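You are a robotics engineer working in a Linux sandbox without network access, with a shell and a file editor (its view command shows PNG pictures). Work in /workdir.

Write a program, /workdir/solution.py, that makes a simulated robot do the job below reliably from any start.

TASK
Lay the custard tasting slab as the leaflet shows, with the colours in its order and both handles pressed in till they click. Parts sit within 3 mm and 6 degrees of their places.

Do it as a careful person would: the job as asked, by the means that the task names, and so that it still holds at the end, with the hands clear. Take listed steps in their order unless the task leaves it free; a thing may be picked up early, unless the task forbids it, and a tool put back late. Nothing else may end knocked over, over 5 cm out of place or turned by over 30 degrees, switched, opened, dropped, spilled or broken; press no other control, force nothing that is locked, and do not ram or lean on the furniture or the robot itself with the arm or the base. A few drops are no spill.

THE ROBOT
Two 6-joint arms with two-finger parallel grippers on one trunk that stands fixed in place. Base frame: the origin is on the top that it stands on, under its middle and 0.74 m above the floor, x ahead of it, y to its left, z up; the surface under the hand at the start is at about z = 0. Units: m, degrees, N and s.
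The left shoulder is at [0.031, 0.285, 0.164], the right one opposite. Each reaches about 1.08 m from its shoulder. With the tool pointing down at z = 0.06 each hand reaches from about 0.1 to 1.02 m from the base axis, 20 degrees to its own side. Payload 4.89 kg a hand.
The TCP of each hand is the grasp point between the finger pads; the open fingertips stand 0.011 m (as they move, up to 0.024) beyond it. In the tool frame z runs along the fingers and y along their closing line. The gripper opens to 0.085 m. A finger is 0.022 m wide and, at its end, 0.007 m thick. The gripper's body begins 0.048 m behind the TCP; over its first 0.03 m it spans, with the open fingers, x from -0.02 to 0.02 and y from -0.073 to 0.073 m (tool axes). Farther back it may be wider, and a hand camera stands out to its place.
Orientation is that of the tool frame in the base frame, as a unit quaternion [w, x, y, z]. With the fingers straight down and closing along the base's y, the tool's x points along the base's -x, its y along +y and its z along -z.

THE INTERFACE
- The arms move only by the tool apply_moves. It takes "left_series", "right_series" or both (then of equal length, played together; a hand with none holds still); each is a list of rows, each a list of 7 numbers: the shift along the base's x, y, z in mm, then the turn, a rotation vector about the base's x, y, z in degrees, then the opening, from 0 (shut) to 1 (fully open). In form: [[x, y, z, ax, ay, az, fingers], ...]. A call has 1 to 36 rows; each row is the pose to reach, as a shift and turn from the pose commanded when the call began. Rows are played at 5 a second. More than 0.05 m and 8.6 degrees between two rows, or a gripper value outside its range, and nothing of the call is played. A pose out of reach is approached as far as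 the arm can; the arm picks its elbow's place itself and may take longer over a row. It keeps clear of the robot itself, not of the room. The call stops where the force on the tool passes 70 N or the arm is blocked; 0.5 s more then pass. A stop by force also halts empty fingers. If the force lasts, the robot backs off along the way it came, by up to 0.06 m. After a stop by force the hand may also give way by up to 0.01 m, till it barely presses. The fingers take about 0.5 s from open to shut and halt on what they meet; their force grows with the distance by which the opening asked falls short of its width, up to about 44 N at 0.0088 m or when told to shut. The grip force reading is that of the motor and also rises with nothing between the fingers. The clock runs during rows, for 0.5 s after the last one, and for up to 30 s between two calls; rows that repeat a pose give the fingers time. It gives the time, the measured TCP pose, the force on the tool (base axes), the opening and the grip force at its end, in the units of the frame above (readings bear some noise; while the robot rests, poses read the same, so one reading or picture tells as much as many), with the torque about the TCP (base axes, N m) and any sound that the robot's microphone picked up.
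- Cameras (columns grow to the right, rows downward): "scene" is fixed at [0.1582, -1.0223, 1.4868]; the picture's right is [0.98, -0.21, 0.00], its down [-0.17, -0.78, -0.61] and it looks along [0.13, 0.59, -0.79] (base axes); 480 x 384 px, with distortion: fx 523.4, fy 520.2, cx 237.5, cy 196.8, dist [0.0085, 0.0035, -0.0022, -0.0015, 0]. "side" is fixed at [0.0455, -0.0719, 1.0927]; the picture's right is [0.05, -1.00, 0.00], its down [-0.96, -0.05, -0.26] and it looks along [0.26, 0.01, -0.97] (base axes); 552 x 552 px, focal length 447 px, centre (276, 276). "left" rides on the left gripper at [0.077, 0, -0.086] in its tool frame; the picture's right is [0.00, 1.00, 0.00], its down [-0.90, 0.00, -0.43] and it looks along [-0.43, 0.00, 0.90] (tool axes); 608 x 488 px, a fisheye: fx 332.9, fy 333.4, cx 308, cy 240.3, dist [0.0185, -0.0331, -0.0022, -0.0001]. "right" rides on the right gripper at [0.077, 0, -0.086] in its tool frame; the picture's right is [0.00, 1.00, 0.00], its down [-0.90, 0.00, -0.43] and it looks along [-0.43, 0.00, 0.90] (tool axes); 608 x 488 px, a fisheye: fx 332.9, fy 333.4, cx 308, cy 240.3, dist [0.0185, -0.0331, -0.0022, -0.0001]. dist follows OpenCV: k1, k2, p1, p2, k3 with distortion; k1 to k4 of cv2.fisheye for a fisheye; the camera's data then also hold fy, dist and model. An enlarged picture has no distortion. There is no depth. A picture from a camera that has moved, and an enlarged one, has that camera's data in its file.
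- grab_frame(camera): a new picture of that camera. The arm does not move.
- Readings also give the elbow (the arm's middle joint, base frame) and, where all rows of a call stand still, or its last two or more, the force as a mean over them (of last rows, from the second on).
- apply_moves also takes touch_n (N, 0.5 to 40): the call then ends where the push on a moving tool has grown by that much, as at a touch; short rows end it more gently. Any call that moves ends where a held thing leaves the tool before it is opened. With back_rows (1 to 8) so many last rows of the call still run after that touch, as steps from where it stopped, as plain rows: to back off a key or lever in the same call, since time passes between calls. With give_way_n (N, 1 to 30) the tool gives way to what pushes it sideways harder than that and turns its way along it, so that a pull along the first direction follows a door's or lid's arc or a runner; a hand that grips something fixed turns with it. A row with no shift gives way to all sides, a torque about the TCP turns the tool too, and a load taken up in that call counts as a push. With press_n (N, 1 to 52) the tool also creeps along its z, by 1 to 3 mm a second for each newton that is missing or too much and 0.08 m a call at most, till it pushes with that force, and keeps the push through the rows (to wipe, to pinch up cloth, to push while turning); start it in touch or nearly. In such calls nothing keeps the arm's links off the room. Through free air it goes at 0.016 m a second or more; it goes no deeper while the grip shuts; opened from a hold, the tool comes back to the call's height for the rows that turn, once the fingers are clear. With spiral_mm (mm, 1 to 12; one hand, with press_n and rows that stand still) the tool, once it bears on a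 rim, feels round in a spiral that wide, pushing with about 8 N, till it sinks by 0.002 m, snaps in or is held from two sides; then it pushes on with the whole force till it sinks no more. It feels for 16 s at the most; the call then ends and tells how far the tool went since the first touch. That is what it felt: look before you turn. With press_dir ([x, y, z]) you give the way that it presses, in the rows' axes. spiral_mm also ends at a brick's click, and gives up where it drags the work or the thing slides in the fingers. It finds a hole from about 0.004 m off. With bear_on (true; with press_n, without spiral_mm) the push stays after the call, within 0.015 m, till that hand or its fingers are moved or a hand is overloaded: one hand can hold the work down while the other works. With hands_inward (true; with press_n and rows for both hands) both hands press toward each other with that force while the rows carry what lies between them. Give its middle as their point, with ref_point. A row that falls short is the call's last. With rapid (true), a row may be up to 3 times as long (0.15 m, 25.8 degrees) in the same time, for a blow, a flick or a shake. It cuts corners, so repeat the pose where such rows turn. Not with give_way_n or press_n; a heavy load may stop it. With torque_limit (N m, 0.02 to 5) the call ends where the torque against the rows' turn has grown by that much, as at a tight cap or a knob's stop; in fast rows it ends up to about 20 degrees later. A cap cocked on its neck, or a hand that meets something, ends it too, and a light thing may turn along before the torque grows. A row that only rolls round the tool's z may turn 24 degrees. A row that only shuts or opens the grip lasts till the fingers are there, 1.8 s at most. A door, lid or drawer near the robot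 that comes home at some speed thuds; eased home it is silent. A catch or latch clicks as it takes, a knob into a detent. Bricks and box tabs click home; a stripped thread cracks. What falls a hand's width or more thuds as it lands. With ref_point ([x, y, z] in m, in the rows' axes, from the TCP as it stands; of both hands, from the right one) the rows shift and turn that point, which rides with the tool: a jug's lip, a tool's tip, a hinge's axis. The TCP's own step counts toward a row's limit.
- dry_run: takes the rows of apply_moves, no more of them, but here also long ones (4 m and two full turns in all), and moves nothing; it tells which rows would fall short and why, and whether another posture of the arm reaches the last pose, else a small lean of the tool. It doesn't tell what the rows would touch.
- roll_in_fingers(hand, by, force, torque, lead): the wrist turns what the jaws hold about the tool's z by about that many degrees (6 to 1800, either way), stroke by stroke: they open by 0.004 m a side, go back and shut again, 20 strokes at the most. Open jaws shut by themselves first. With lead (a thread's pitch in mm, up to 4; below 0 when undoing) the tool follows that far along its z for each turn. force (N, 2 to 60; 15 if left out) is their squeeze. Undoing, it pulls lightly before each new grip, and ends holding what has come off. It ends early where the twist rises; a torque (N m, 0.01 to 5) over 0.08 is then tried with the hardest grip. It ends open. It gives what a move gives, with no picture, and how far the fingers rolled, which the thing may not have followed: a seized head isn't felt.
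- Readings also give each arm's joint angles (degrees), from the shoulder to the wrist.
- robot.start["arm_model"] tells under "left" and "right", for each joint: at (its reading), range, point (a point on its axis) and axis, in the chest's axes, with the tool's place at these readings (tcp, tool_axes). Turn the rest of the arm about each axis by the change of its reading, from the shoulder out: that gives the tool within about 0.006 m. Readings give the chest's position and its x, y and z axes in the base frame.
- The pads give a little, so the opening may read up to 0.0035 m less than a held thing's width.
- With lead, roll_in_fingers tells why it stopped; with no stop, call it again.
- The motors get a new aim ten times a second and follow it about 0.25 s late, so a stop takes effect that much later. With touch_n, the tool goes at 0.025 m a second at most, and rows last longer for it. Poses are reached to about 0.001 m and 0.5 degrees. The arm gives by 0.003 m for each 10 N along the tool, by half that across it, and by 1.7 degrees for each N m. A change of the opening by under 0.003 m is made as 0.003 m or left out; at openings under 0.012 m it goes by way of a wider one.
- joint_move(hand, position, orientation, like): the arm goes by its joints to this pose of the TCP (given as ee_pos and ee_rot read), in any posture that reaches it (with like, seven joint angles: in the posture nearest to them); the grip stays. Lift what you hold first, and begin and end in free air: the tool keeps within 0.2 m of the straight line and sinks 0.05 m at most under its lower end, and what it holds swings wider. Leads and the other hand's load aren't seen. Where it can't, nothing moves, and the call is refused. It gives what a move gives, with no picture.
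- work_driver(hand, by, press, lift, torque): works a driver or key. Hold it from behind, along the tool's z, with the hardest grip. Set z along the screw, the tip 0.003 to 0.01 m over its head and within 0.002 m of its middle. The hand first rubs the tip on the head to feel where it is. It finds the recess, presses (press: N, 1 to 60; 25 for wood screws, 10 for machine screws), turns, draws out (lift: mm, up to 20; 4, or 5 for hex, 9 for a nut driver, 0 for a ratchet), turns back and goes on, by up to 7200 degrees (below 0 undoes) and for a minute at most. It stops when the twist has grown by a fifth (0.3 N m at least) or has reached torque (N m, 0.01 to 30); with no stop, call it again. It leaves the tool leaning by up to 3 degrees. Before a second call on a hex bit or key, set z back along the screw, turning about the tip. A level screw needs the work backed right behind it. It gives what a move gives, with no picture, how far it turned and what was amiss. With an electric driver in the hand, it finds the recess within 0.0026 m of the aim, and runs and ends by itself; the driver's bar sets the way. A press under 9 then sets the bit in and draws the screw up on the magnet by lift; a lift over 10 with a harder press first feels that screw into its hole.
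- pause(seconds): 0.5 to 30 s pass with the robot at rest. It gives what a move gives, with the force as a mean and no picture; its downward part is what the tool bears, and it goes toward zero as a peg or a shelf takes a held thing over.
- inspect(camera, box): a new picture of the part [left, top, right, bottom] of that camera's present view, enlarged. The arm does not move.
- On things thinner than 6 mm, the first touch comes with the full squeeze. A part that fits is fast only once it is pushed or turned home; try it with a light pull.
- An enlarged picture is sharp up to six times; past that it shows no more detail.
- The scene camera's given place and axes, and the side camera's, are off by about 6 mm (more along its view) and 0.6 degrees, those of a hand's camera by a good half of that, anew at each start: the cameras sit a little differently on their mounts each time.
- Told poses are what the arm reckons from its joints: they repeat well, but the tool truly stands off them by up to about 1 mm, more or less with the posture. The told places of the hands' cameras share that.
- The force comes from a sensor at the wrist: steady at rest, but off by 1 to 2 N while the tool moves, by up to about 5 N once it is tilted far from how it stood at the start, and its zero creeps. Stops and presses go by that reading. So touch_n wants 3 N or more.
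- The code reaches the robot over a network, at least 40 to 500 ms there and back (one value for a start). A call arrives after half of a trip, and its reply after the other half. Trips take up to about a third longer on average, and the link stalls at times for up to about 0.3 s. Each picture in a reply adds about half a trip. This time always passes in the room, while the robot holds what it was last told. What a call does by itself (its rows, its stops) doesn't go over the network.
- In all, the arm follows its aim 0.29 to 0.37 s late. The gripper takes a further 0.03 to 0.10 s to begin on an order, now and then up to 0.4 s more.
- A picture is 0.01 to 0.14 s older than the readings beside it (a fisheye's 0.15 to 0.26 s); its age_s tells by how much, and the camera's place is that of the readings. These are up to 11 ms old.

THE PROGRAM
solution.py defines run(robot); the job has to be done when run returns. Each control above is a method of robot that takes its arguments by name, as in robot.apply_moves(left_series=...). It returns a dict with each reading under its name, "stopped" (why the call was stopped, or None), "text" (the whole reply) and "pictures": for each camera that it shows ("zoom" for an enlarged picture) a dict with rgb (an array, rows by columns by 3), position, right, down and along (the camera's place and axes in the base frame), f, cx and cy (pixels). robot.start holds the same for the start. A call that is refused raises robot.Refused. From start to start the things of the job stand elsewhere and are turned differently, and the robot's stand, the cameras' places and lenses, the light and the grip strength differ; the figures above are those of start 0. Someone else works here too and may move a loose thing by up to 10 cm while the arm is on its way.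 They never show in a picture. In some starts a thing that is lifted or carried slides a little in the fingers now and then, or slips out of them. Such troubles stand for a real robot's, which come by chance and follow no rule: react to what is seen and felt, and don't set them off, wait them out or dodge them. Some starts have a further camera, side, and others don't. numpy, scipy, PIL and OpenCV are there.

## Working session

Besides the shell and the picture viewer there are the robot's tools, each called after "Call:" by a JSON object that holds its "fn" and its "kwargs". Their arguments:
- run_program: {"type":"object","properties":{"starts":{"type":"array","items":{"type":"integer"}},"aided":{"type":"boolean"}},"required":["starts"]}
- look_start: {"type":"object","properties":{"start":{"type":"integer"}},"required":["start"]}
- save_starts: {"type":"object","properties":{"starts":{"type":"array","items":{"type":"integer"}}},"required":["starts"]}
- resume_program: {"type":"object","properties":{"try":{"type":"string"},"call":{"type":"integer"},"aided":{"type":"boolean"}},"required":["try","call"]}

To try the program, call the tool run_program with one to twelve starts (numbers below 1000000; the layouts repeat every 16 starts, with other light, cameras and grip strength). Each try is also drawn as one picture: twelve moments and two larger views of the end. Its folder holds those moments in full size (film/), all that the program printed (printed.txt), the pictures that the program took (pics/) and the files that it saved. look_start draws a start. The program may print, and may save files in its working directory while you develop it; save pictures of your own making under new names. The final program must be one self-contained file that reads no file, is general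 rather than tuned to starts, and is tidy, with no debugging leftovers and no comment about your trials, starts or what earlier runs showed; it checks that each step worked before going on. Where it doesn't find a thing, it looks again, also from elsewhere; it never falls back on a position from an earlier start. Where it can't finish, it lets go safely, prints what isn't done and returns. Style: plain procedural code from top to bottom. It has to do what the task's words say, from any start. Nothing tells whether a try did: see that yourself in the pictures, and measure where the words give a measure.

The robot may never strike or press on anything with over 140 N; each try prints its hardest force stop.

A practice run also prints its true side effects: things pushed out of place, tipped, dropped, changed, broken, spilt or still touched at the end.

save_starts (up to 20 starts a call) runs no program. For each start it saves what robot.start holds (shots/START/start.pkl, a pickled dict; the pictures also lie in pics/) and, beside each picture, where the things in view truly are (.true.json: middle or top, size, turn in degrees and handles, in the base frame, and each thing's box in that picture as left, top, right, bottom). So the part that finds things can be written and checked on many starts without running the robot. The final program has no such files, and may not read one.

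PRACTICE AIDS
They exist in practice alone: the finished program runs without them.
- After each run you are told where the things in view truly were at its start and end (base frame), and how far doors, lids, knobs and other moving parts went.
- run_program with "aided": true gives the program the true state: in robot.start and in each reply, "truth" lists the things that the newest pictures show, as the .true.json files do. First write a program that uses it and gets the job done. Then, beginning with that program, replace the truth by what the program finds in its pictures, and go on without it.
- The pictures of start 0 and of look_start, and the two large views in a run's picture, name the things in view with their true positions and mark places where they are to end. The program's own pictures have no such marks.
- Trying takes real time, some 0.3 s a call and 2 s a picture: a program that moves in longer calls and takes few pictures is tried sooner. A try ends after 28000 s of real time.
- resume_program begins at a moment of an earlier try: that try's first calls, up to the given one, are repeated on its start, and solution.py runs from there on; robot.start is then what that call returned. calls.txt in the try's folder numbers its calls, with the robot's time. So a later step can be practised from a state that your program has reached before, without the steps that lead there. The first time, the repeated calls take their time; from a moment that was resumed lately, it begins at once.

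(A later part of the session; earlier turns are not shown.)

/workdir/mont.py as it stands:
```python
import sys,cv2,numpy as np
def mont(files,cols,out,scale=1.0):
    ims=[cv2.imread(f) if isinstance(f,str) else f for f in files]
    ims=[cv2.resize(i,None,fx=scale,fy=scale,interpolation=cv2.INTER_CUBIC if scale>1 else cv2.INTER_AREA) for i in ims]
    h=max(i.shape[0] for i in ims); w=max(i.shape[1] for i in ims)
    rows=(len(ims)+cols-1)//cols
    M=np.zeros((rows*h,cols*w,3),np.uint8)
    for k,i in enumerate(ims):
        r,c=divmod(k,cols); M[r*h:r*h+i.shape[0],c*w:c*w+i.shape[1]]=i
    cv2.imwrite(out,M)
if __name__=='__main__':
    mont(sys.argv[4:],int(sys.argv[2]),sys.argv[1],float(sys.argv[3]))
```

View /workdir/v/m1.png

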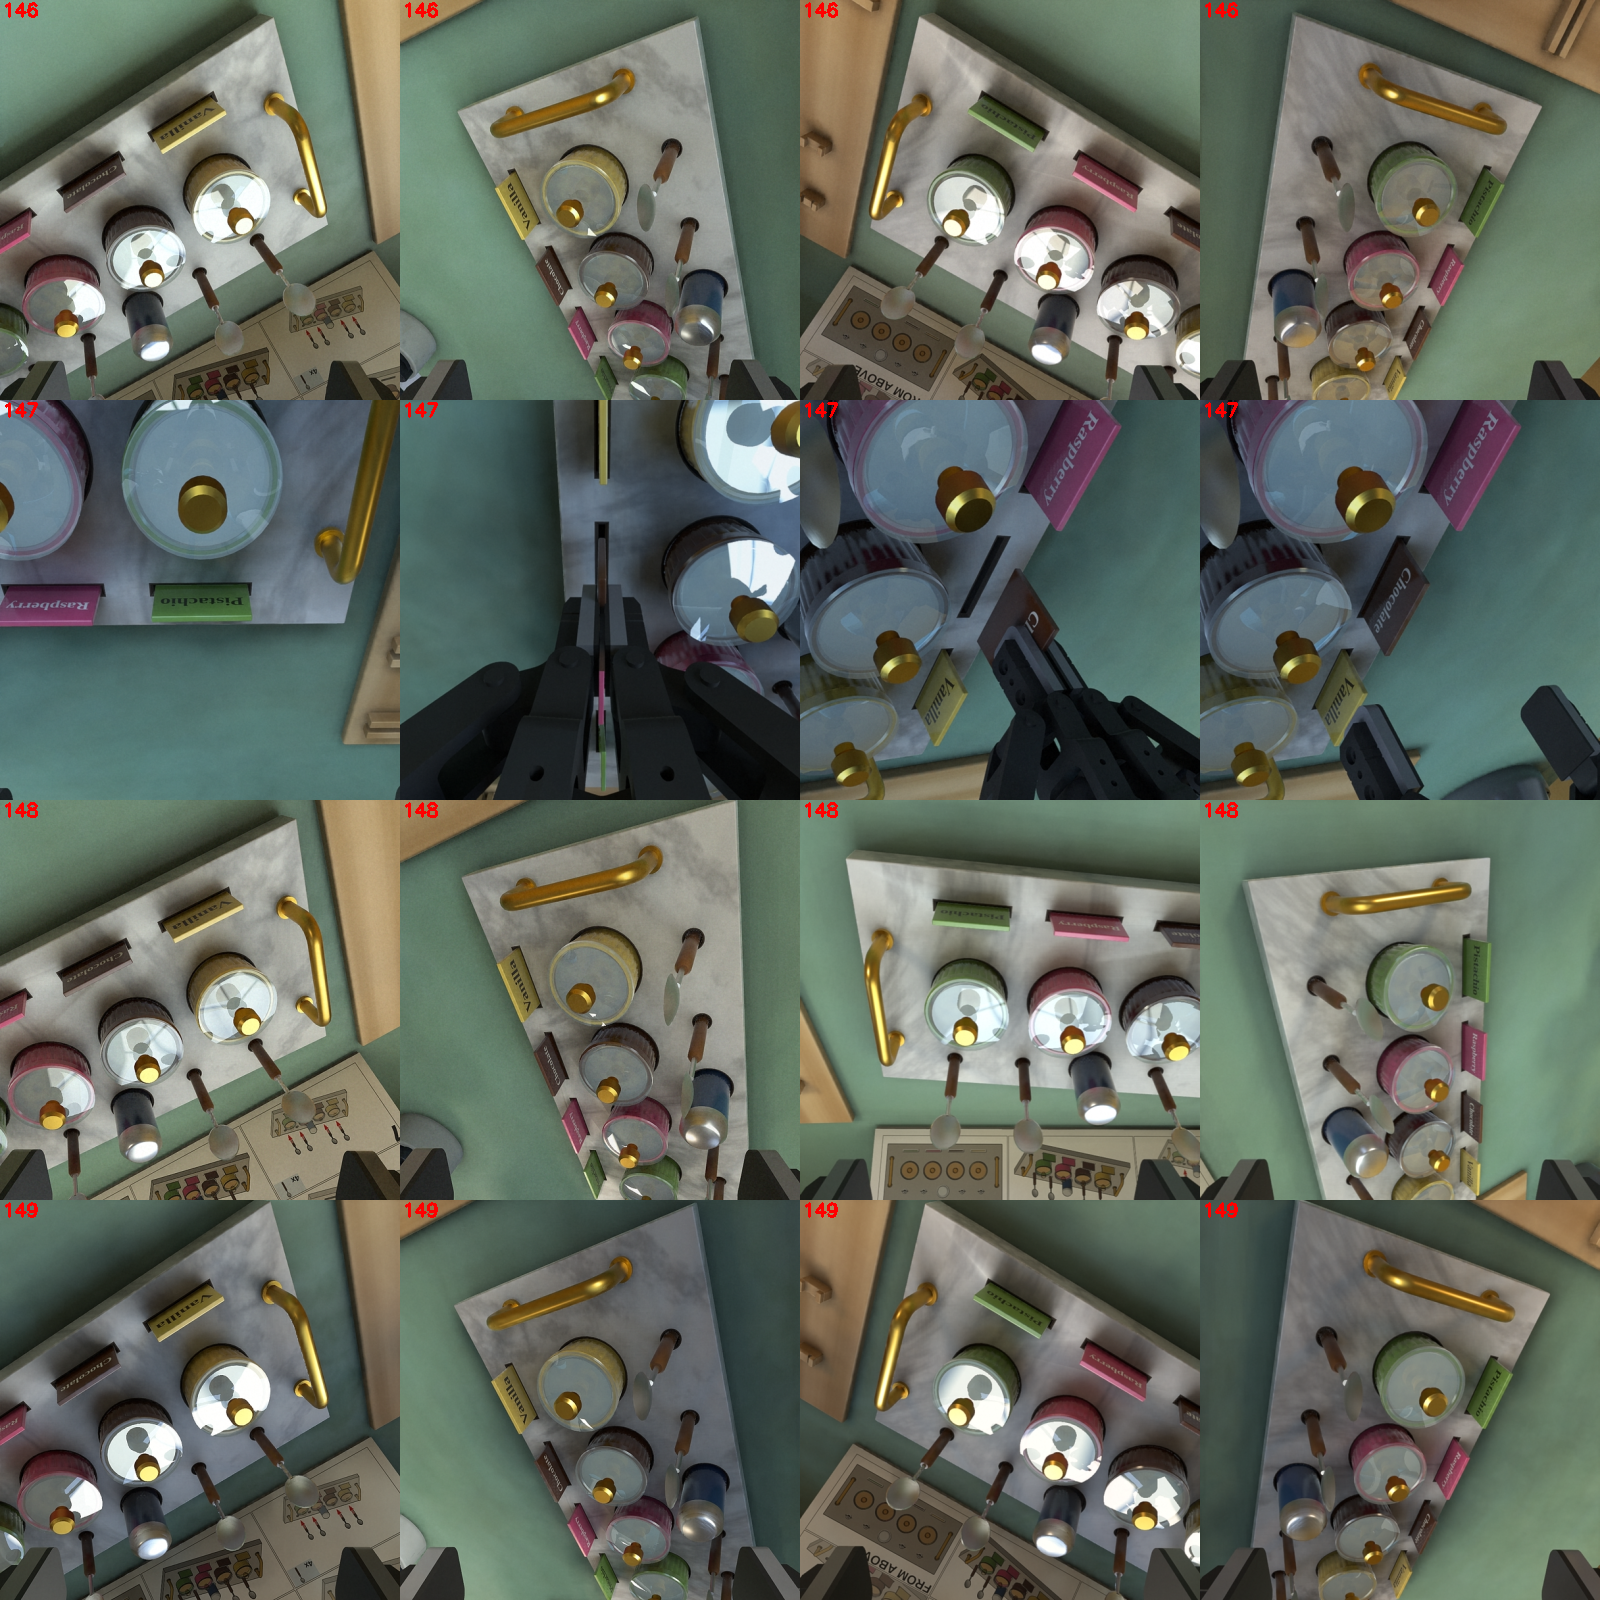

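```bash
cd /workdir; tail -75 runs/027_start147/calls.txt | tr '\n' ';'; echo; ls runs/027_start147/pics | grep png | tail -30 | tr '\n' ' '; cat src/z_dev.py; cat src/d_vision.py
```

```text
586 1134.1 s apply_moves;587 1137.3 s apply_moves;588 1140.9 s apply_moves;589 1141.1 s inspect;590 1141.5 s inspect;591 1142.9 s apply_moves;592 1144.0 s apply_moves;593 1145.1 s apply_moves;594 1147.7 s apply_moves;595 1149.0 s apply_moves;596 1150.9 s apply_moves;597 1151.9 s apply_moves;598 1153.5 s apply_moves;599 1153.8 s inspect;600 1154.1 s inspect;601 1157.9 s apply_moves;602 1158.1 s inspect;603 1161.3 s apply_moves;604 1161.5 s inspect;605 1165.0 s apply_moves;606 1165.3 s inspect;607 1171.4 s apply_moves;608 1171.7 s inspect;609 1174.9 s apply_moves;610 1175.2 s inspect;611 1179.7 s apply_moves;612 1185.2 s apply_moves;613 1185.4 s inspect;614 1188.6 s apply_moves;615 1188.9 s inspect;616 1194.9 s apply_moves;617 1196.8 s apply_moves;618 1201.1 s apply_moves;619 1201.3 s inspect;620 1204.6 s apply_moves;621 1204.8 s inspect;622 1208.2 s apply_moves;623 1208.4 s inspect;624 1214.2 s apply_moves;625 1214.4 s inspect;626 1217.7 s apply_moves;627 1217.9 s inspect;628 1223.6 s apply_moves;629 1223.8 s inspect;630 1227.1 s apply_moves;631 1227.4 s inspect;632 1233.5 s apply_moves;633 1235.4 s apply_moves;634 1240.0 s apply_moves;635 1241.8 s apply_moves;636 1244.2 s apply_moves;637 1244.4 s inspect;638 1245.6 s apply_moves;639 1246.8 s apply_moves;640 1247.8 s apply_moves;641 1249.5 s apply_moves;642 1251.0 s apply_moves;643 1253.2 s apply_moves;644 1254.7 s apply_moves;645 1257.6 s apply_moves;646 1262.6 s apply_moves;647 1262.9 s inspect;648 1263.2 s inspect;649 1264.5 s apply_moves;650 1265.6 s apply_moves;651 1266.7 s apply_moves;652 1269.3 s apply_moves;653 1270.6 s apply_moves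;654 1272.5 s apply_moves;655 1273.6 s apply_moves;656 1275.1 s apply_moves;657 1275.3 s inspect;658 1275.7 s inspect;659 1280.9 s apply_moves;660 1285.6 s apply_moves;
608_zoom.png 609_zoom.png 618_zoom.png 619_zoom.png 623_zoom.png 632_zoom.png 633_zoom.png 643_zoom.png 644_zoom.png 653_zoom.png 654_zoom.png 656_zoom.png 658_zoom.png 660_zoom.png 662_zoom.png 664_zoom.png 667_zoom.png 669_zoom.png 674_zoom.png 676_zoom.png 678_zoom.png 680_zoom.png 682_zoom.png 684_zoom.png 686_zoom.png 692_zoom.png 702_zoom.png 703_zoom.png 713_zoom.png 714_zoom.png 

import time as _time
_dev = Record(n=0, t0=_time.time(), file=None)


def _fmt(a):
    if isinstance(a, (list, tuple)):
        return '(' + ' '.join(map(_fmt, a)) + ')'
    if isinstance(a, np.ndarray):
        return '[' + ' '.join(map(_fmt, a.ravel())) + ']'
    if isinstance(a, (float, np.floating)):
        return '%.4f' % a if abs(a) < 0.1 else '%.3f' % a if abs(a) < 1 else '%.1f' % a
    return str(a)


def dev_log(*a):
    a = list(a)
    for i in range(len(a) - 1):
        if all(isinstance(x, np.ndarray) and x.shape == (3,) for x in a[i:i + 2]) and a[0] not in ('calibrate',):
            a[i] = 'mm[%.1f %.1f %.1f]' % tuple(a[i] * 1000)
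            a[i + 1] = 'deg[%.1f %.1f %.1f]' % tuple(a[i + 1])
    with open('log.txt', 'a') as f:
        f.write('%4.0f %4.0f %s\n' % (state.reply['t'], _time.time() - _dev.t0, ' '.join(map(_fmt, a))))


def dev_reply(hand, rows, options):
    r = state.reply
    lines = [l for l in r['text'].split('\n') if not l.startswith(('stops so far', 'left_', 'right_', 'chest', 't:', 'truth', 'left joints', 'right joints', 'stopped in', 'head pan'))]
    if r['stopped'] and 'as much as was asked' not in r['stopped']:
        lines.append(r['stopped'])
    if any(lines):
        dev_log('   |', hand, len(rows), ' / '.join(l[:200] for l in lines))


def dev_views(tag, views, things, T=None):
    import pickle
    _dev.n += 1
    ims = []
    for view in views:
        im = np.uint8(np.clip(view.light, 0, 1) ** (1 / 2.2) * 255)[:, :, ::-1].copy()
        for k, t in enumerate(things):
            P = T if k == 0 and T is not None else t.pose
            if P is None or not (np.abs(project(view, apply(P, t.shape.skin[::20])) - 304) < 304).all(1).any():
                continue
            for u in project(view, outline(view, t, P)[0]):
                if 0 <= u[0] < 607 and 0 <= u[1] < 607:
                    cv2.circle(im, (int(u[0] * 16), int(u[1] * 16)), 11, (255, 0, 255) if 'pink' not in t.shape.name else (255, 255, 0), -1, cv2.LINE_AA, 4)
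        ims.append(cv2.resize(im, (608, 608)))
    name = '%03d_%s_%s' % (_dev.n, tag, things[0].shape.name.replace(' ', '_'))
    cv2.imwrite(name + '.jpg', np.hstack(ims), [cv2.IMWRITE_JPEG_QUALITY, 88])
    dump = dict(views=[dict(hand=v.hand, told=v.told, pose=v.pose, f=v.f, centre=v.centre, arms=v.arms, png=v.png) for v in views], T=T, white=state.white, mount=state.mount,
                things=[(t.shape.name, t.shape is BOARDS['left'], t.pose, t.laid, t is things[0]) for t in state.things], walls=state.walls,
                holds={h: {k: v for k, v in vars(x).items() if k != 'thing'} for h, x in state.holds.items()}, tools={h: tool(h) for h in HANDS})
    pickle.dump(dump, open(name + '.pkl', 'wb'))
    dev_log('   pic', name)


_make_view = make_view


def make_view(hand, picture, arms):
    view = _make_view(hand, picture, arms)
    view.png = cv2.imencode('.webp', picture['rgb'], [cv2.IMWRITE_WEBP_QUALITY, 98])[1]
    return view


_found = []


def dev_found(*a):
    _found.append(a)

# ---------------------------------------------------------------- fitting shapes to pictures

STEPS = 20


def make_view(hand, picture, arms):
    """An enlarged picture with its camera, and both arms as they stood."""
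    told = pose(picture['position'], np.array([picture['right'], picture['down'], picture['along']]).T)
    light = cv2.GaussianBlur((picture['rgb'].astype(np.float32) / 255) ** 2.2, (0, 0), 0.7)
    return Record(hand=hand, told=told, pose=told @ state.mount[hand], f=picture['f'], light=light, arms=arms, maps={},
                  centre=np.array([picture['cx'], picture['cy']]) - 0.5)


def project(view, points):
    local = (points - view.pose[:3, 3]) @ view.pose[:3, :3]
    return local[..., :2] / np.maximum(local[..., 2:], 0.01) * view.f + view.centre


def sample(image, pixels, border=cv2.BORDER_CONSTANT):
    """The image at rows of pixels; not a number outside it."""
    return cv2.remap(image, np.float32(pixels), None, cv2.INTER_LINEAR, borderMode=border, borderValue=(np.nan,) * 4)


def crossings(points, eye, planes, firsts):
    """Where the lines from the points (0) to the eye (1) enter and leave each convex solid."""
    depth = points @ planes[:, :3].T + planes[:, 3]
    rate = depth - (planes[:, :3] @ eye + planes[:, 3]) + 1e-12
    at = depth / rate
    return (np.maximum.reduceat(np.where(rate > 0, at, -9), firsts, axis=1),
            np.minimum.reduceat(np.where(rate < 0, at, 9), firsts, axis=1))


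def hidden(view, points, thing):
    """Which points the arms and the other things hide."""
    eye, result = view.pose[:3, 3], np.zeros(len(points), bool)
    rays = unit(points - eye)
    for arm in view.arms.values():
        a, b = apply(inverse(arm.pose), points)[:, None], apply(inverse(arm.pose), eye)
        margin = 0.8 * arm.boxes[:, 6:] + MM / 2
        near, far = ((side - a) / (b - a + 1e-12) for side in (arm.boxes[:, :3] - margin, arm.boxes[:, 3:6] + margin))
        enter, leave = np.minimum(near, far).max(2), np.maximum(near, far).min(2)
        result |= ((leave > np.maximum(enter, 0)) & (enter < 0.8)).any(1)
        depths = np.clip(rays @ (arm.balls - eye).T, 0, np.linalg.norm(points - eye, axis=1)[:, None])
        result |= (np.linalg.norm(eye + depths[..., None] * rays[:, None] - arm.balls, axis=2) < 0.06).any(1)
    for other in state.things:
        if other is not thing and other.pose is not None:
            near = np.linalg.norm(np.cross(apply(other.pose, other.shape.middle) - eye, rays), axis=1) < other.shape.radius
            if near.any():
                back = inverse(other.pose)
                enter, leave = crossings(apply(back, points[near]), apply(back, eye), other.shape.planes, other.shape.firsts)
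                result[near] |= (leave > np.maximum(enter, 0.008)).any(1)
    return result


def outline(view, thing, T):
    """Points along the thing's visible outlines, with their outward normals in the picture and their colours."""
    form, eye = thing.shape, view.pose[:3, 3]
    scale = np.linalg.norm(apply(T, form.middle) - eye) / view.f
    spacing = max(4, (form.radius / 30) / scale)
    points, normals, owners = [], [], []
    for index, (vertices, _) in enumerate(form.pieces):
        world = apply(T, vertices)
        pixels = project(view, world)
        loop = cv2.convexHull(np.float32(pixels), returnPoints=False)[:, 0]
        loop = np.append(loop, loop[0])
        sides = np.diff(pixels[loop], axis=0)
        run = np.append(0, np.cumsum(np.hypot(*sides.T) + 1e-9))
        at = np.arange(min(spacing, run[-1]) / 2, run[-1], spacing)[:400]
        side = np.searchsorted(run, at) - 1
        share = ((at - run[side]) / (run[side + 1] - run[side]))[:, None]
        points.append(world[loop[side]] * (1 - share) + world[loop[side + 1]] * share)
        normals.append(unit(sides[side, ::-1] * (1, -1)))
        owners.append(np.full(len(at), index))
    points, normals, owners = np.vstack(points), np.vstack(normals), np.concatenate(owners)
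    colours = np.array([colour for _, colour in form.pieces])
    solids = colours[:len(form.firsts)]
    beside = points + 0.3 * MM * normals @ view.pose[:3, :2].T
    enter, leave = crossings(apply(inverse(T), beside), apply(inverse(T), eye), form.planes, form.firsts)
    covered = (leave > enter) & ((colours[owners, None] == solids) | (leave > 0.008))
    shown = ~covered.any(1)
    shown[shown] = ~hidden(view, points[shown], thing)
    return points[shown], normals[shown], colours[owners[shown]]


def edge_profiles(view, thing, T, reach):
    """Lines across the thing's outlines: their points, directions and steps, and along each the marks of an edge."""
    points, normals, colours = outline(view, thing, T)
    pixels = project(view, points)
    inside = ((pixels > 3) & (pixels < np.array(view.light.shape[1::-1]) - 4)).all(1)
    if not inside.any():
        return None
    points, normals, colours, pixels = points[inside], normals[inside], colours[inside], pixels[inside]
    scale = (points - view.pose[:3, 3]) @ view.pose[:3, 2] / view.f
    step = np.maximum(max(reach / STEPS, MM / 8) / scale, 0.5)[:, None, None]
    lines = pixels[:, None] + np.arange(-STEPS - 6, STEPS + 7)[:, None] * step * normals[:, None]
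    along = normals[:, None, ::-1] * (1, -1) * 1.5
    light = sum(sample(view.light, lines + k * along, cv2.BORDER_REPLICATE) for k in (-1, 0, 1)) / 3
    rise = light[:, 8:-4] - light[:, 4:-8]
    change = rise / (cv2.blur(light, (13, 1))[:, 6:-6] + 0.01)
    shade = change.mean(2)
    contrast = np.sqrt(shade ** 2 + 6 * ((change - shade[..., None]) ** 2).sum(2))
    score = contrast / (contrast + 0.3) * ((colours != 'dark')[:, None] | (shade > 0))
    for colour in set(colours) & set(TINTS) - {'dark', 'marble', 'paper'}:
        chance = cv2.blur(sample(colour_map(view, colour), lines[colours == colour], cv2.BORDER_REPLICATE), (5, 1))
        drop = np.clip(chance[:, 2:-10] - chance[:, 10:-2], -0.2, 0.5)
        score[colours == colour] *= 0.8 + 0.4 * drop if colour in ('steel', 'glass') else 0.35 + 1.3 * drop
    across = np.c_[normals, -(normals * (pixels - view.centre)).sum(1) / view.f] @ view.pose[:3, :3].T
    return points, across, step.ravel() * scale, score, np.linalg.norm(rise, axis=2)


def all_profiles(views, thing, T, reach):
    found = [profiles for profiles in (edge_profiles(view, thing, T, reach) for view in views) if profiles]
    return [np.concatenate(column) for column in zip(*found)] if sum(len(f[0]) for f in found) >= 12 else None


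def nearest_edges(steps, score, rise, reach):
    """For each line, the offset of its likeliest edge and that edge's score."""
    places, row = np.arange(-STEPS, STEPS + 1), np.arange(len(score))
    best = np.argmax(score * np.exp(-0.7 * (places / np.maximum(reach / steps, 4)[:, None]) ** 2), axis=1).clip(4, 2 * STEPS - 4)
    steepest = np.argmax(rise[row[:, None], best[:, None] + np.arange(-3, 4)], axis=1) - 3
    sharp = np.abs(steepest) < 3
    before, top, after = (np.where(sharp, rise[row, best + steepest + k], score[row, best + k]) for k in (-1, 0, 1))
    between = np.clip((before - after) / (before - 2 * top + after - 1e-9), -1, 1) / 2
    return (places[best] + steepest * sharp + between) * steps, score[row, best]


def boldest_step(rows, steps, score, reach, stiffness, pull):
    """The change of pose that puts the most edge under the outlines, found by narrowing random trials."""
    mean, spread = np.zeros(6), np.linalg.inv(stiffness + rows.T @ rows / len(rows) * 12 / reach ** 2)
    padded, row = np.pad(score, ((0, 0), (1, 1))), np.arange(len(rows))
    for _ in range(10):
        trials = np.vstack([mean, np.zeros(6), rng.multivariate_normal(mean, spread, 200, method='eigh')])
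        places = np.clip(trials @ rows.T / steps + STEPS + 1.5, 0, 2 * STEPS + 2).astype(int)
        merit = padded[row, places].mean(1) - 0.004 * ((trials - pull) @ stiffness * (trials - pull)).sum(1)
        best = trials[np.argsort(-merit)[:16]]
        mean, spread = best.mean(0), 0.3 * spread + 0.7 * np.cov(best.T)
    return best[0]


def robust_step(rows, offsets, score, reach, stiffness, pull):
    """The change of the unknowns that best explains the edges' offsets, against a spring toward pull."""
    step, trust = np.zeros(rows.shape[1]), np.clip(score / 0.3, 0, 1) ** 2
    for spread in reach * np.array([0.8, 0.5, 0.35, 0.25]):
        weights = trust / (1 + ((offsets - rows @ step) / max(spread, 0.4 * MM)) ** 2) ** 2 / (0.8 * MM) ** 2
        step = np.linalg.solve((rows.T * weights) @ rows + stiffness, (rows.T * weights) @ offsets + stiffness @ pull)
    return step


def springs(millimetres, degrees, axes=np.eye(3)):
    """The stiffness of a belief in a pose that is unsure by so much along and about the axes."""
    both = np.kron(np.eye(2), axes)
    return both @ np.diag(np.r_[np.ones(3) * millimetres * MM, np.ones(3) * np.radians(degrees)] ** -2.0) @ both.T


def fit(thing, views, guess, stiffness, reaches=(6, 3), pivot=None):
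    """The pose near the guess at which the thing's outlines lie on the pictures' edges, and the share of them that do."""
    T, pivot = guess, shift(*(thing.shape.middle if pivot is None else pivot))
    for turn_number, reach in enumerate(np.array([*reaches, 1.5, 1]) * MM):
        profiles = all_profiles(views, thing, T, reach)
        if profiles is None:
            return guess, 0.0
        points, across, steps, score, rise = profiles
        rows = np.c_[across, np.cross(points - (T @ pivot)[:3, 3], across)]
        offset, rotation = difference(T @ pivot, guess @ pivot)
        pull = np.r_[offset, np.radians(rotation)]
        if turn_number < len(reaches):
            step = boldest_step(rows, steps, score, reach, stiffness, pull)
        else:
            offsets, score = nearest_edges(steps, score, rise, reach)
            step = robust_step(rows, offsets, score, reach, stiffness, pull)
        T = displaced(T @ pivot, step[:3], np.degrees(step[3:])) @ inverse(pivot)
    return T, float(np.mean((np.abs(offsets - rows @ step) < np.maximum(0.6 * MM, 2.5 * steps)) * np.clip(score / 0.3, 0, 1)))


def best_fit(thing, views, guesses, *settings):
    return max((fit(thing, views, guess, *settings) for guess in guesses), key=lambda result: result[1])


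def calibrate(hand, views, slab):
    """Fits the camera's place on the hand and the slab's pose together; gives the share of outlines that agree."""
    stiffness = np.zeros((12, 12))
    stiffness[:6, :6], stiffness[6:, 6:] = springs((50, 50, 0.5), (0.1, 0.1, 20)), springs(5, 0.6)
    for reach in np.array([8, 5, 3, 2, 1.3, 1]) * MM:
        found = []
        for view in views:
            profiles = all_profiles([view], slab, slab.pose, 1.5 * reach)
            if profiles is None:
                return 0.0
            (points, across), axes = profiles[:2], view.pose[:3, :3]
            found.append(np.c_[across, np.cross(points - slab.pose[:3, 3], across), -across @ axes,
                               -np.cross(points - view.pose[:3, 3], across) @ axes, np.transpose(nearest_edges(*profiles[2:], reach))])
        found = np.vstack(found)
        offset, rotation = difference(state.mount[hand], np.eye(4))
        pull = np.r_[0, 0, SLAB_TOP * MM - slab.pose[2, 3], cross(slab.pose[:3, 2], Z), offset, np.radians(rotation)]
        step = robust_step(found[:, :12], found[:, 12], found[:, 13], reach, stiffness, pull)
        slab.pose = displaced(slab.pose, step[:3], np.degrees(step[3:6]))
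        state.mount[hand] = state.mount[hand] @ displaced(np.eye(4), step[6:9], np.degrees(step[9:]))
        for view in views:
            view.pose = view.told @ state.mount[hand]
    return float(np.mean(np.abs(found[:, 12]) < 0.6 * MM))
```

View /workdir/v/m2.png

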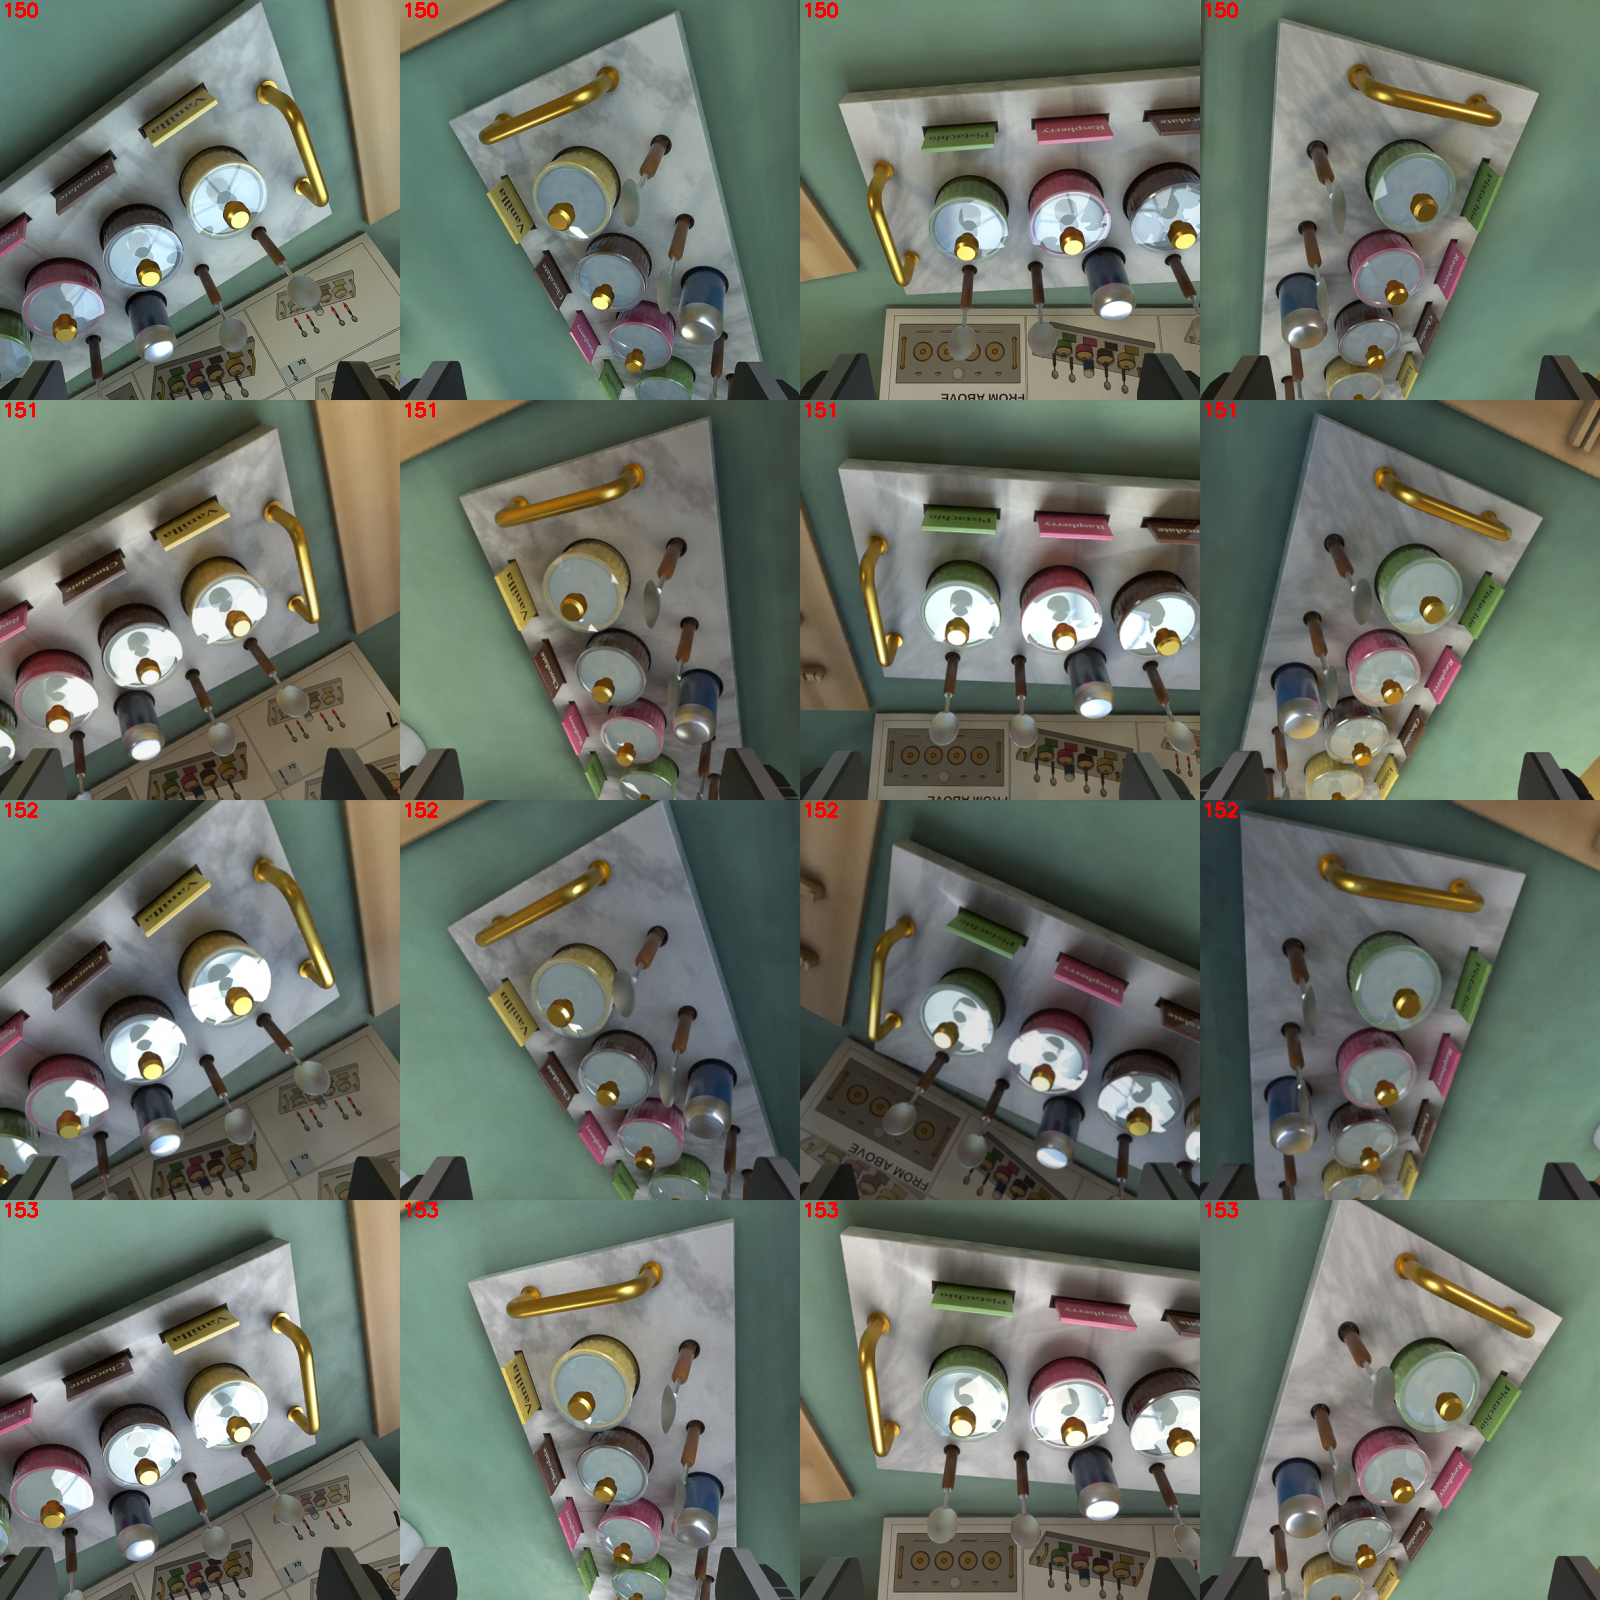

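View /workdir/v/m3.png

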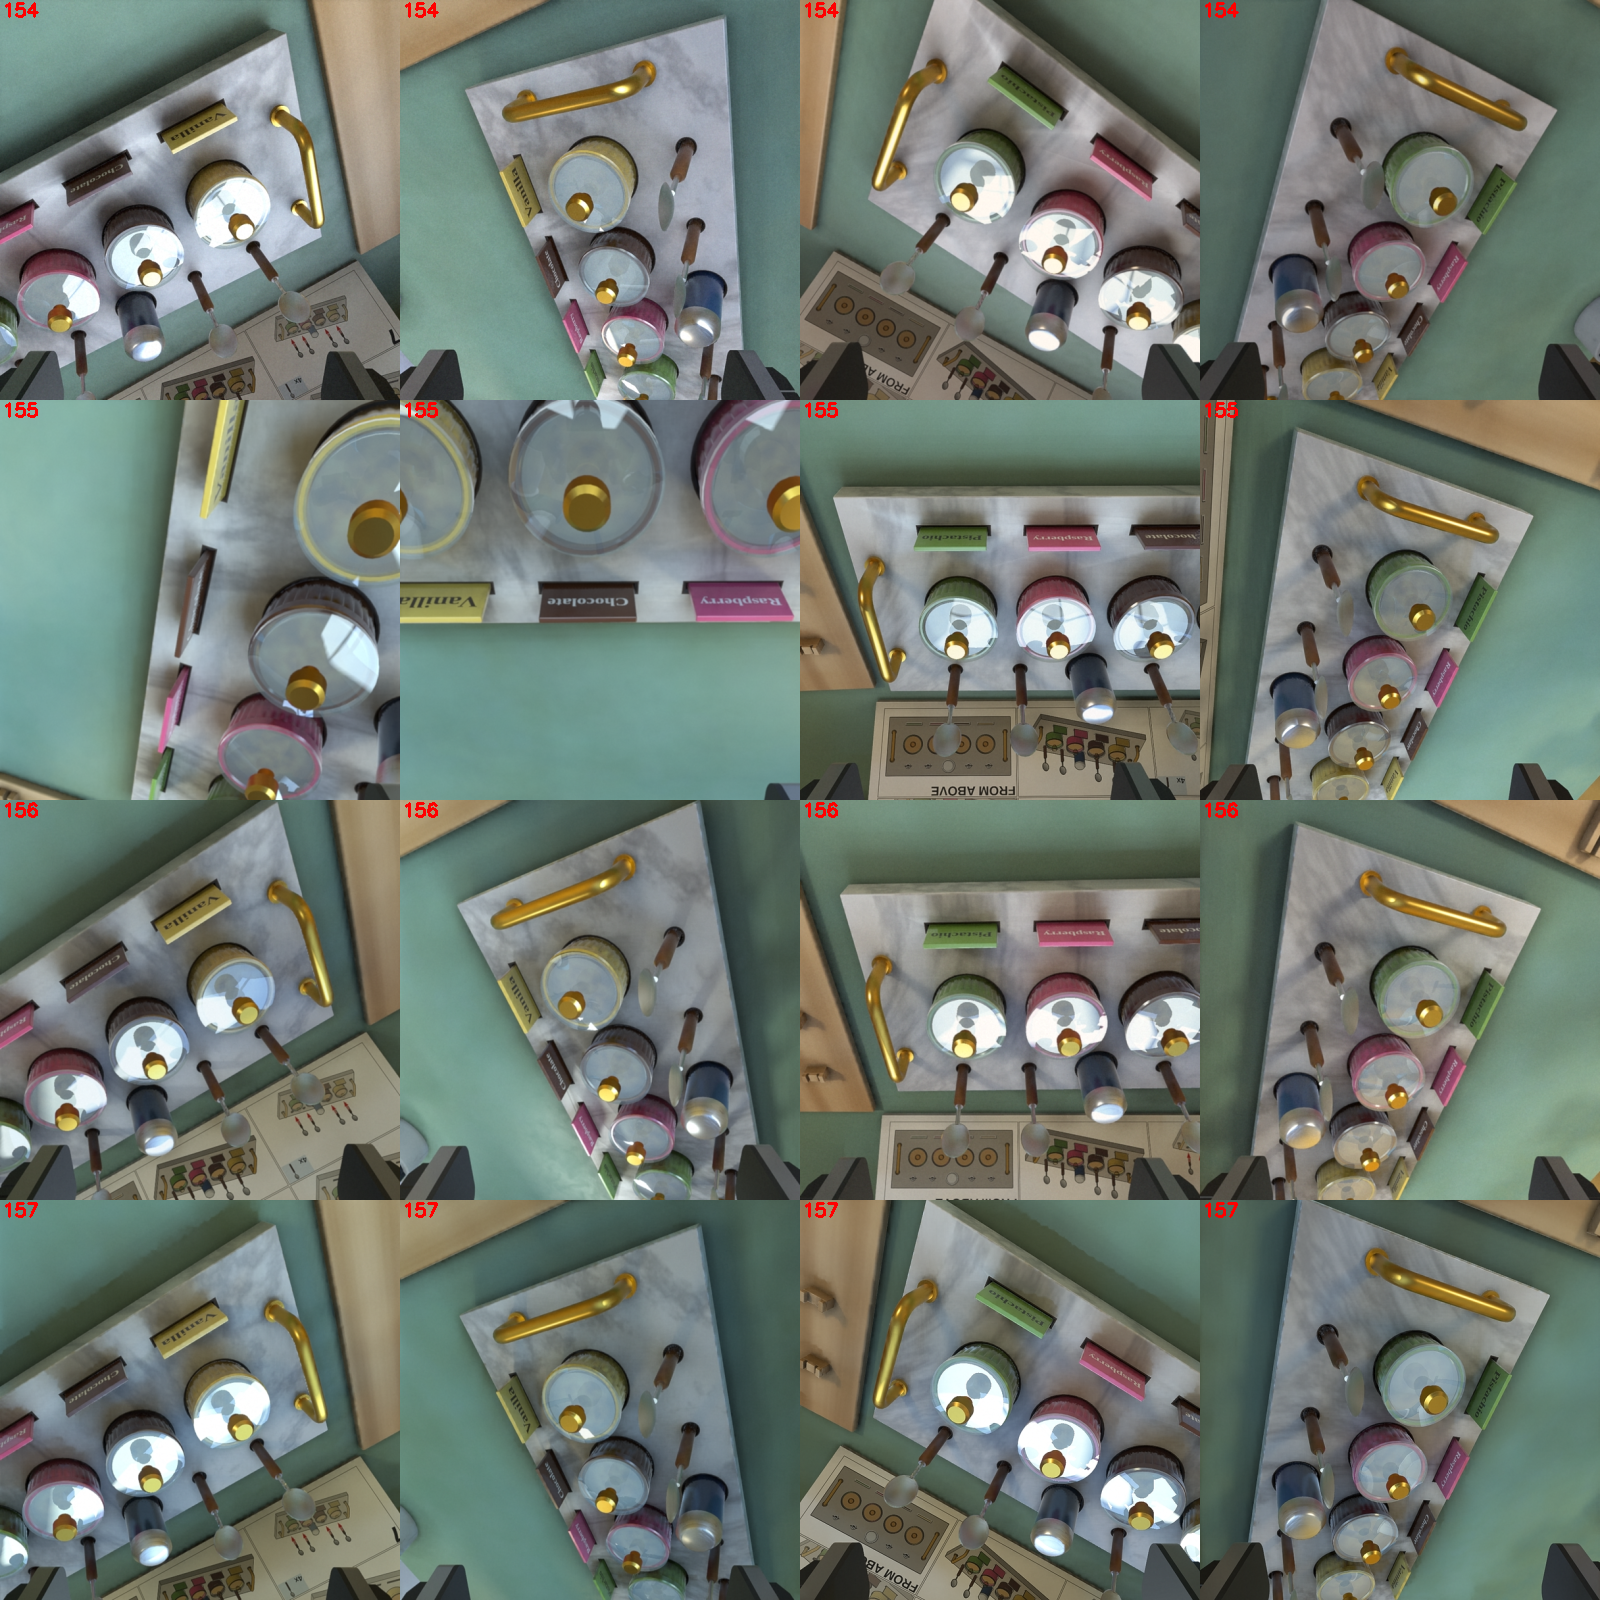

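```bash
cd /workdir; cat > solution.py <<'EOF'
def run(robot):
    print(robot.start['t'])
EOF
python - <<'EOF'
import cv2
from mont import mont
ims=[cv2.resize(cv2.imread(f'runs/027_start147/pics/{n}_zoom.png'),(400,400),interpolation=cv2.INTER_AREA) for n in (656,658,660,662,664,667,669,692)]
mont(ims,4,'v/m.png')
EOF
grep -h "verify .* tag" runs/02[12]_start*/log.txt | awk '{print $4,$6,$7,$8,$9,$10,$11,$12,$13,$14,$15}' | sort -k5 -n -r | head -20; echo; grep -h "verify" runs/02[12]_start*/log.txt | wc -l; grep -c "_again_" runs/02[12]_start*/log.txt | grep -v ":0"; grep -h "_again_" runs/02[12]_start*/log.txt
```

```text
pink (0.991 0.991) 0.0013 4.2 mm[-0.0 -0.1 0.1] deg[-0.1 -4.2 0.1]
pink (1.0 1.0) 0.0014 4.0 mm[-0.0 -0.3 0.3] deg[-0.1 -4.0 0.2]
brown (0.709 0.691) 0.0011 3.0 mm[-0.1 -0.4 -1.8] deg[0.1 -3.0 -0.0]
brown (0.987 0.977) 0.0009 2.9 mm[1.7 0.3 0.4] deg[0.5 -2.7 -0.6]
brown (0.898 0.911) 0.0010 2.8 mm[0.2 1.9 -0.8] deg[2.7 -0.1 0.3]
yellow (0.934 0.935) 0.0005 2.5 mm[1.1 0.5 -0.5] deg[0.8 -2.4 0.3]
yellow (0.962 0.971) 0.0011 2.4 mm[0.4 0.4 0.1] deg[0.9 2.2 -0.2]
yellow (0.984 0.992) 0.0005 1.7 mm[0.5 0.8 -0.3] deg[0.9 -1.3 -0.6]
brown (0.873 0.882) 0.0010 1.7 mm[0.0 -1.1 -4.3] deg[-0.6 -1.5 0.5]
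brown (0.899 0.891) 0.0006 1.6 mm[0.1 1.1 -0.3] deg[1.6 -0.3 -0.1]
yellow (0.935 0.912) 0.0006 1.4 mm[0.0 0.5 -0.5] deg[0.3 -1.3 -0.5]
yellow (0.874 0.952) 0.0009 1.4 mm[-0.3 -0.5 -0.8] deg[0.1 -1.4 0.0]
green (0.867 0.882) 0.0004 1.4 mm[0.6 0.3 -2.0] deg[-0.3 -1.3 0.1]
yellow (0.985 0.985) 0.0007 1.3 mm[-0.2 0.8 0.1] deg[0.5 0.1 -1.2]
green (0.999 0.999) 0.0010 1.3 mm[-0.5 -0.8 0.6] deg[-0.1 1.3 -0.0]
brown (0.995 0.834) 0.0003 1.3 mm[0.3 0.0 -0.7] deg[-0.9 -0.8 0.5]
yellow (1.0 1.0) 0.0005 1.2 mm[-0.8 -0.1 0.3] deg[-0.5 1.1 0.3]
green (0.916 0.917) 0.0007 1.2 mm[-0.6 0.5 0.1] deg[-0.1 0.7 1.0]
green (0.902 0.907) 0.0005 1.2 mm[0.6 -0.2 0.4] deg[-0.0 -1.1 0.6]
brown (0.920 0.934) 0.0003 1.2 mm[-0.1 0.1 -0.3] deg[-0.3 -0.4 1.1]

898
runs/021_start114/log.txt:3
runs/021_start124/log.txt:4
runs/021_start126/log.txt:1
runs/021_start127/log.txt:2
runs/021_start128/log.txt:1
runs/021_start129/log.txt:2
runs/021_start130/log.txt:1
runs/021_start131/log.txt:1
runs/022_start134/log.txt:1
runs/022_start135/log.txt:4
runs/022_start136/log.txt:2
runs/022_start139/log.txt:5
runs/022_start142/log.txt:1
runs/022_start143/log.txt:2
runs/022_start145/log.txt:3
1109 1135    pic 066_again_spoon
1382 1374    pic 084_again_brown_tag
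1403 1389    pic 085_again_spoon
 965 1030    pic 063_again_spoon
 997 1060    pic 065_again_spoon
1091 1151    pic 072_again_spoon
1195 1250    pic 080_again_spoon
1491 1437    pic 079_again_spoon
1096 1132    pic 067_again_spoon
1201 1229    pic 073_again_spoon
1078 1136    pic 072_again_spoon
 997 1049    pic 060_again_spoon
1180 1221    pic 073_again_spoon
 979 1053    pic 066_again_spoon
1295 1290    pic 069_again_spoon
1236 1348    pic 075_again_spoon
 994 1090    pic 058_again_spoon
1130 1266    pic 067_again_spoon
1259 1436    pic 075_again_spoon
1367 1571    pic 081_again_spoon
1161 1266    pic 065_again_spoon
1350 1506    pic 076_again_spoon
1140 1182    pic 063_again_spoon
1188 1230    pic 065_again_spoon
1296 1350    pic 070_again_spoon
1341 1403    pic 072_again_spoon
1561 1640    pic 084_again_spoon
1260 1398    pic 075_again_spoon
 911  971    pic 058_again_spoon
1110 1207    pic 071_again_spoon
1031 1082    pic 059_again_spoon
1144 1218    pic 065_again_spoon
1329 1449    pic 076_again_spoon
```

Call:
{"fn": "resume_program", "kwargs": {"try": "027_start147", "call": 600, "aided": true}}

```text
start 147: the program ran to its end; ended at 1154 s after 0 calls; force stops 0; side effects: none; picture: runs/028_start147/film.png
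truly, at the start (base frame, m): marble slab middle [0.403, 0.058, 0.011], turned -90.0 degrees; yellow custard pot middle [0.253, 0.384, 0.027], turned -90.0 degrees; yellow flavour tag middle [0.293, -0.17, 0.027], turned -90.0 degrees; brown custard pot middle [0.392, 0.384, 0.027], turned 33.0 degrees; brown flavour tag middle [0.233, -0.17, 0.027], turned -90.0 degrees; pink custard pot middle [0.253, 0.472, 0.027], turned -90.0 degrees; pink flavour tag middle [0.293, -0.235, 0.027], turned -90.0 degrees; green custard pot middle [0.34, 0.472, 0.027], turned -90.0 degrees; green flavour tag middle [0.233, -0.235, 0.027], turned -90.0 degrees; glass lid middle [0.416, 0.472, 0.024], turned -90.0 degrees; glass lid middle [0.507, 0.505, 0.024], turned 162.0 degrees; glass lid middle [0.382, 0.298, 0.024], turned 1.0 degrees; glass lid middle [0.496, 0.384, 0.024], turned -90.0 degrees; tasting spoon middle [0.453, -0.18, 0.024], turned -90.0 degrees; tasting spoon middle [0.453, -0.233, 0.024], turned -90.0 degrees; tasting spoon middle [0.453, -0.286, 0.024], turned -90.0 degrees
truly, at the end (base frame, m): marble slab middle [0.403, 0.058, 0.011], turned -90.0 degrees; yellow custard pot middle [0.398, 0.164, 0.032], turned -123.0 degrees; yellow flavour tag middle [0.339, 0.164, 0.031], turned -89.0 degrees; brown custard pot middle [0.398, 0.093, 0.032], turned -33.0 degrees; brown flavour tag middle [0.337, 0.094, 0.031], turned -90.0 degrees; pink custard pot middle [0.399, 0.024, 0.032], turned -159.0 degrees; pink flavour tag middle [0.339, 0.023, 0.031], turned -90.0 degrees; green custard pot middle [0.399, -0.047, 0.032], turned -175.0 degrees; green flavour tag middle [0.34, -0.047, 0.031], turned -90.0 degrees; glass lid middle [0.399, 0.023,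 0.059], turned 178.0 degrees; glass lid middle [0.399, -0.047, 0.059], turned 88.0 degrees; glass lid middle [0.399, 0.163, 0.059], turned -54.0 degrees; glass lid middle [0.399, 0.093, 0.059], turned -152.0 degrees; tasting spoon middle [0.46, 0.174, 0.061], turned -91.0 degrees; tasting spoon middle [0.46, 0.117, 0.061], turned -89.0 degrees; tasting spoon middle [0.461, 0.0, 0.061], turned -91.0 degrees
1154.1
```

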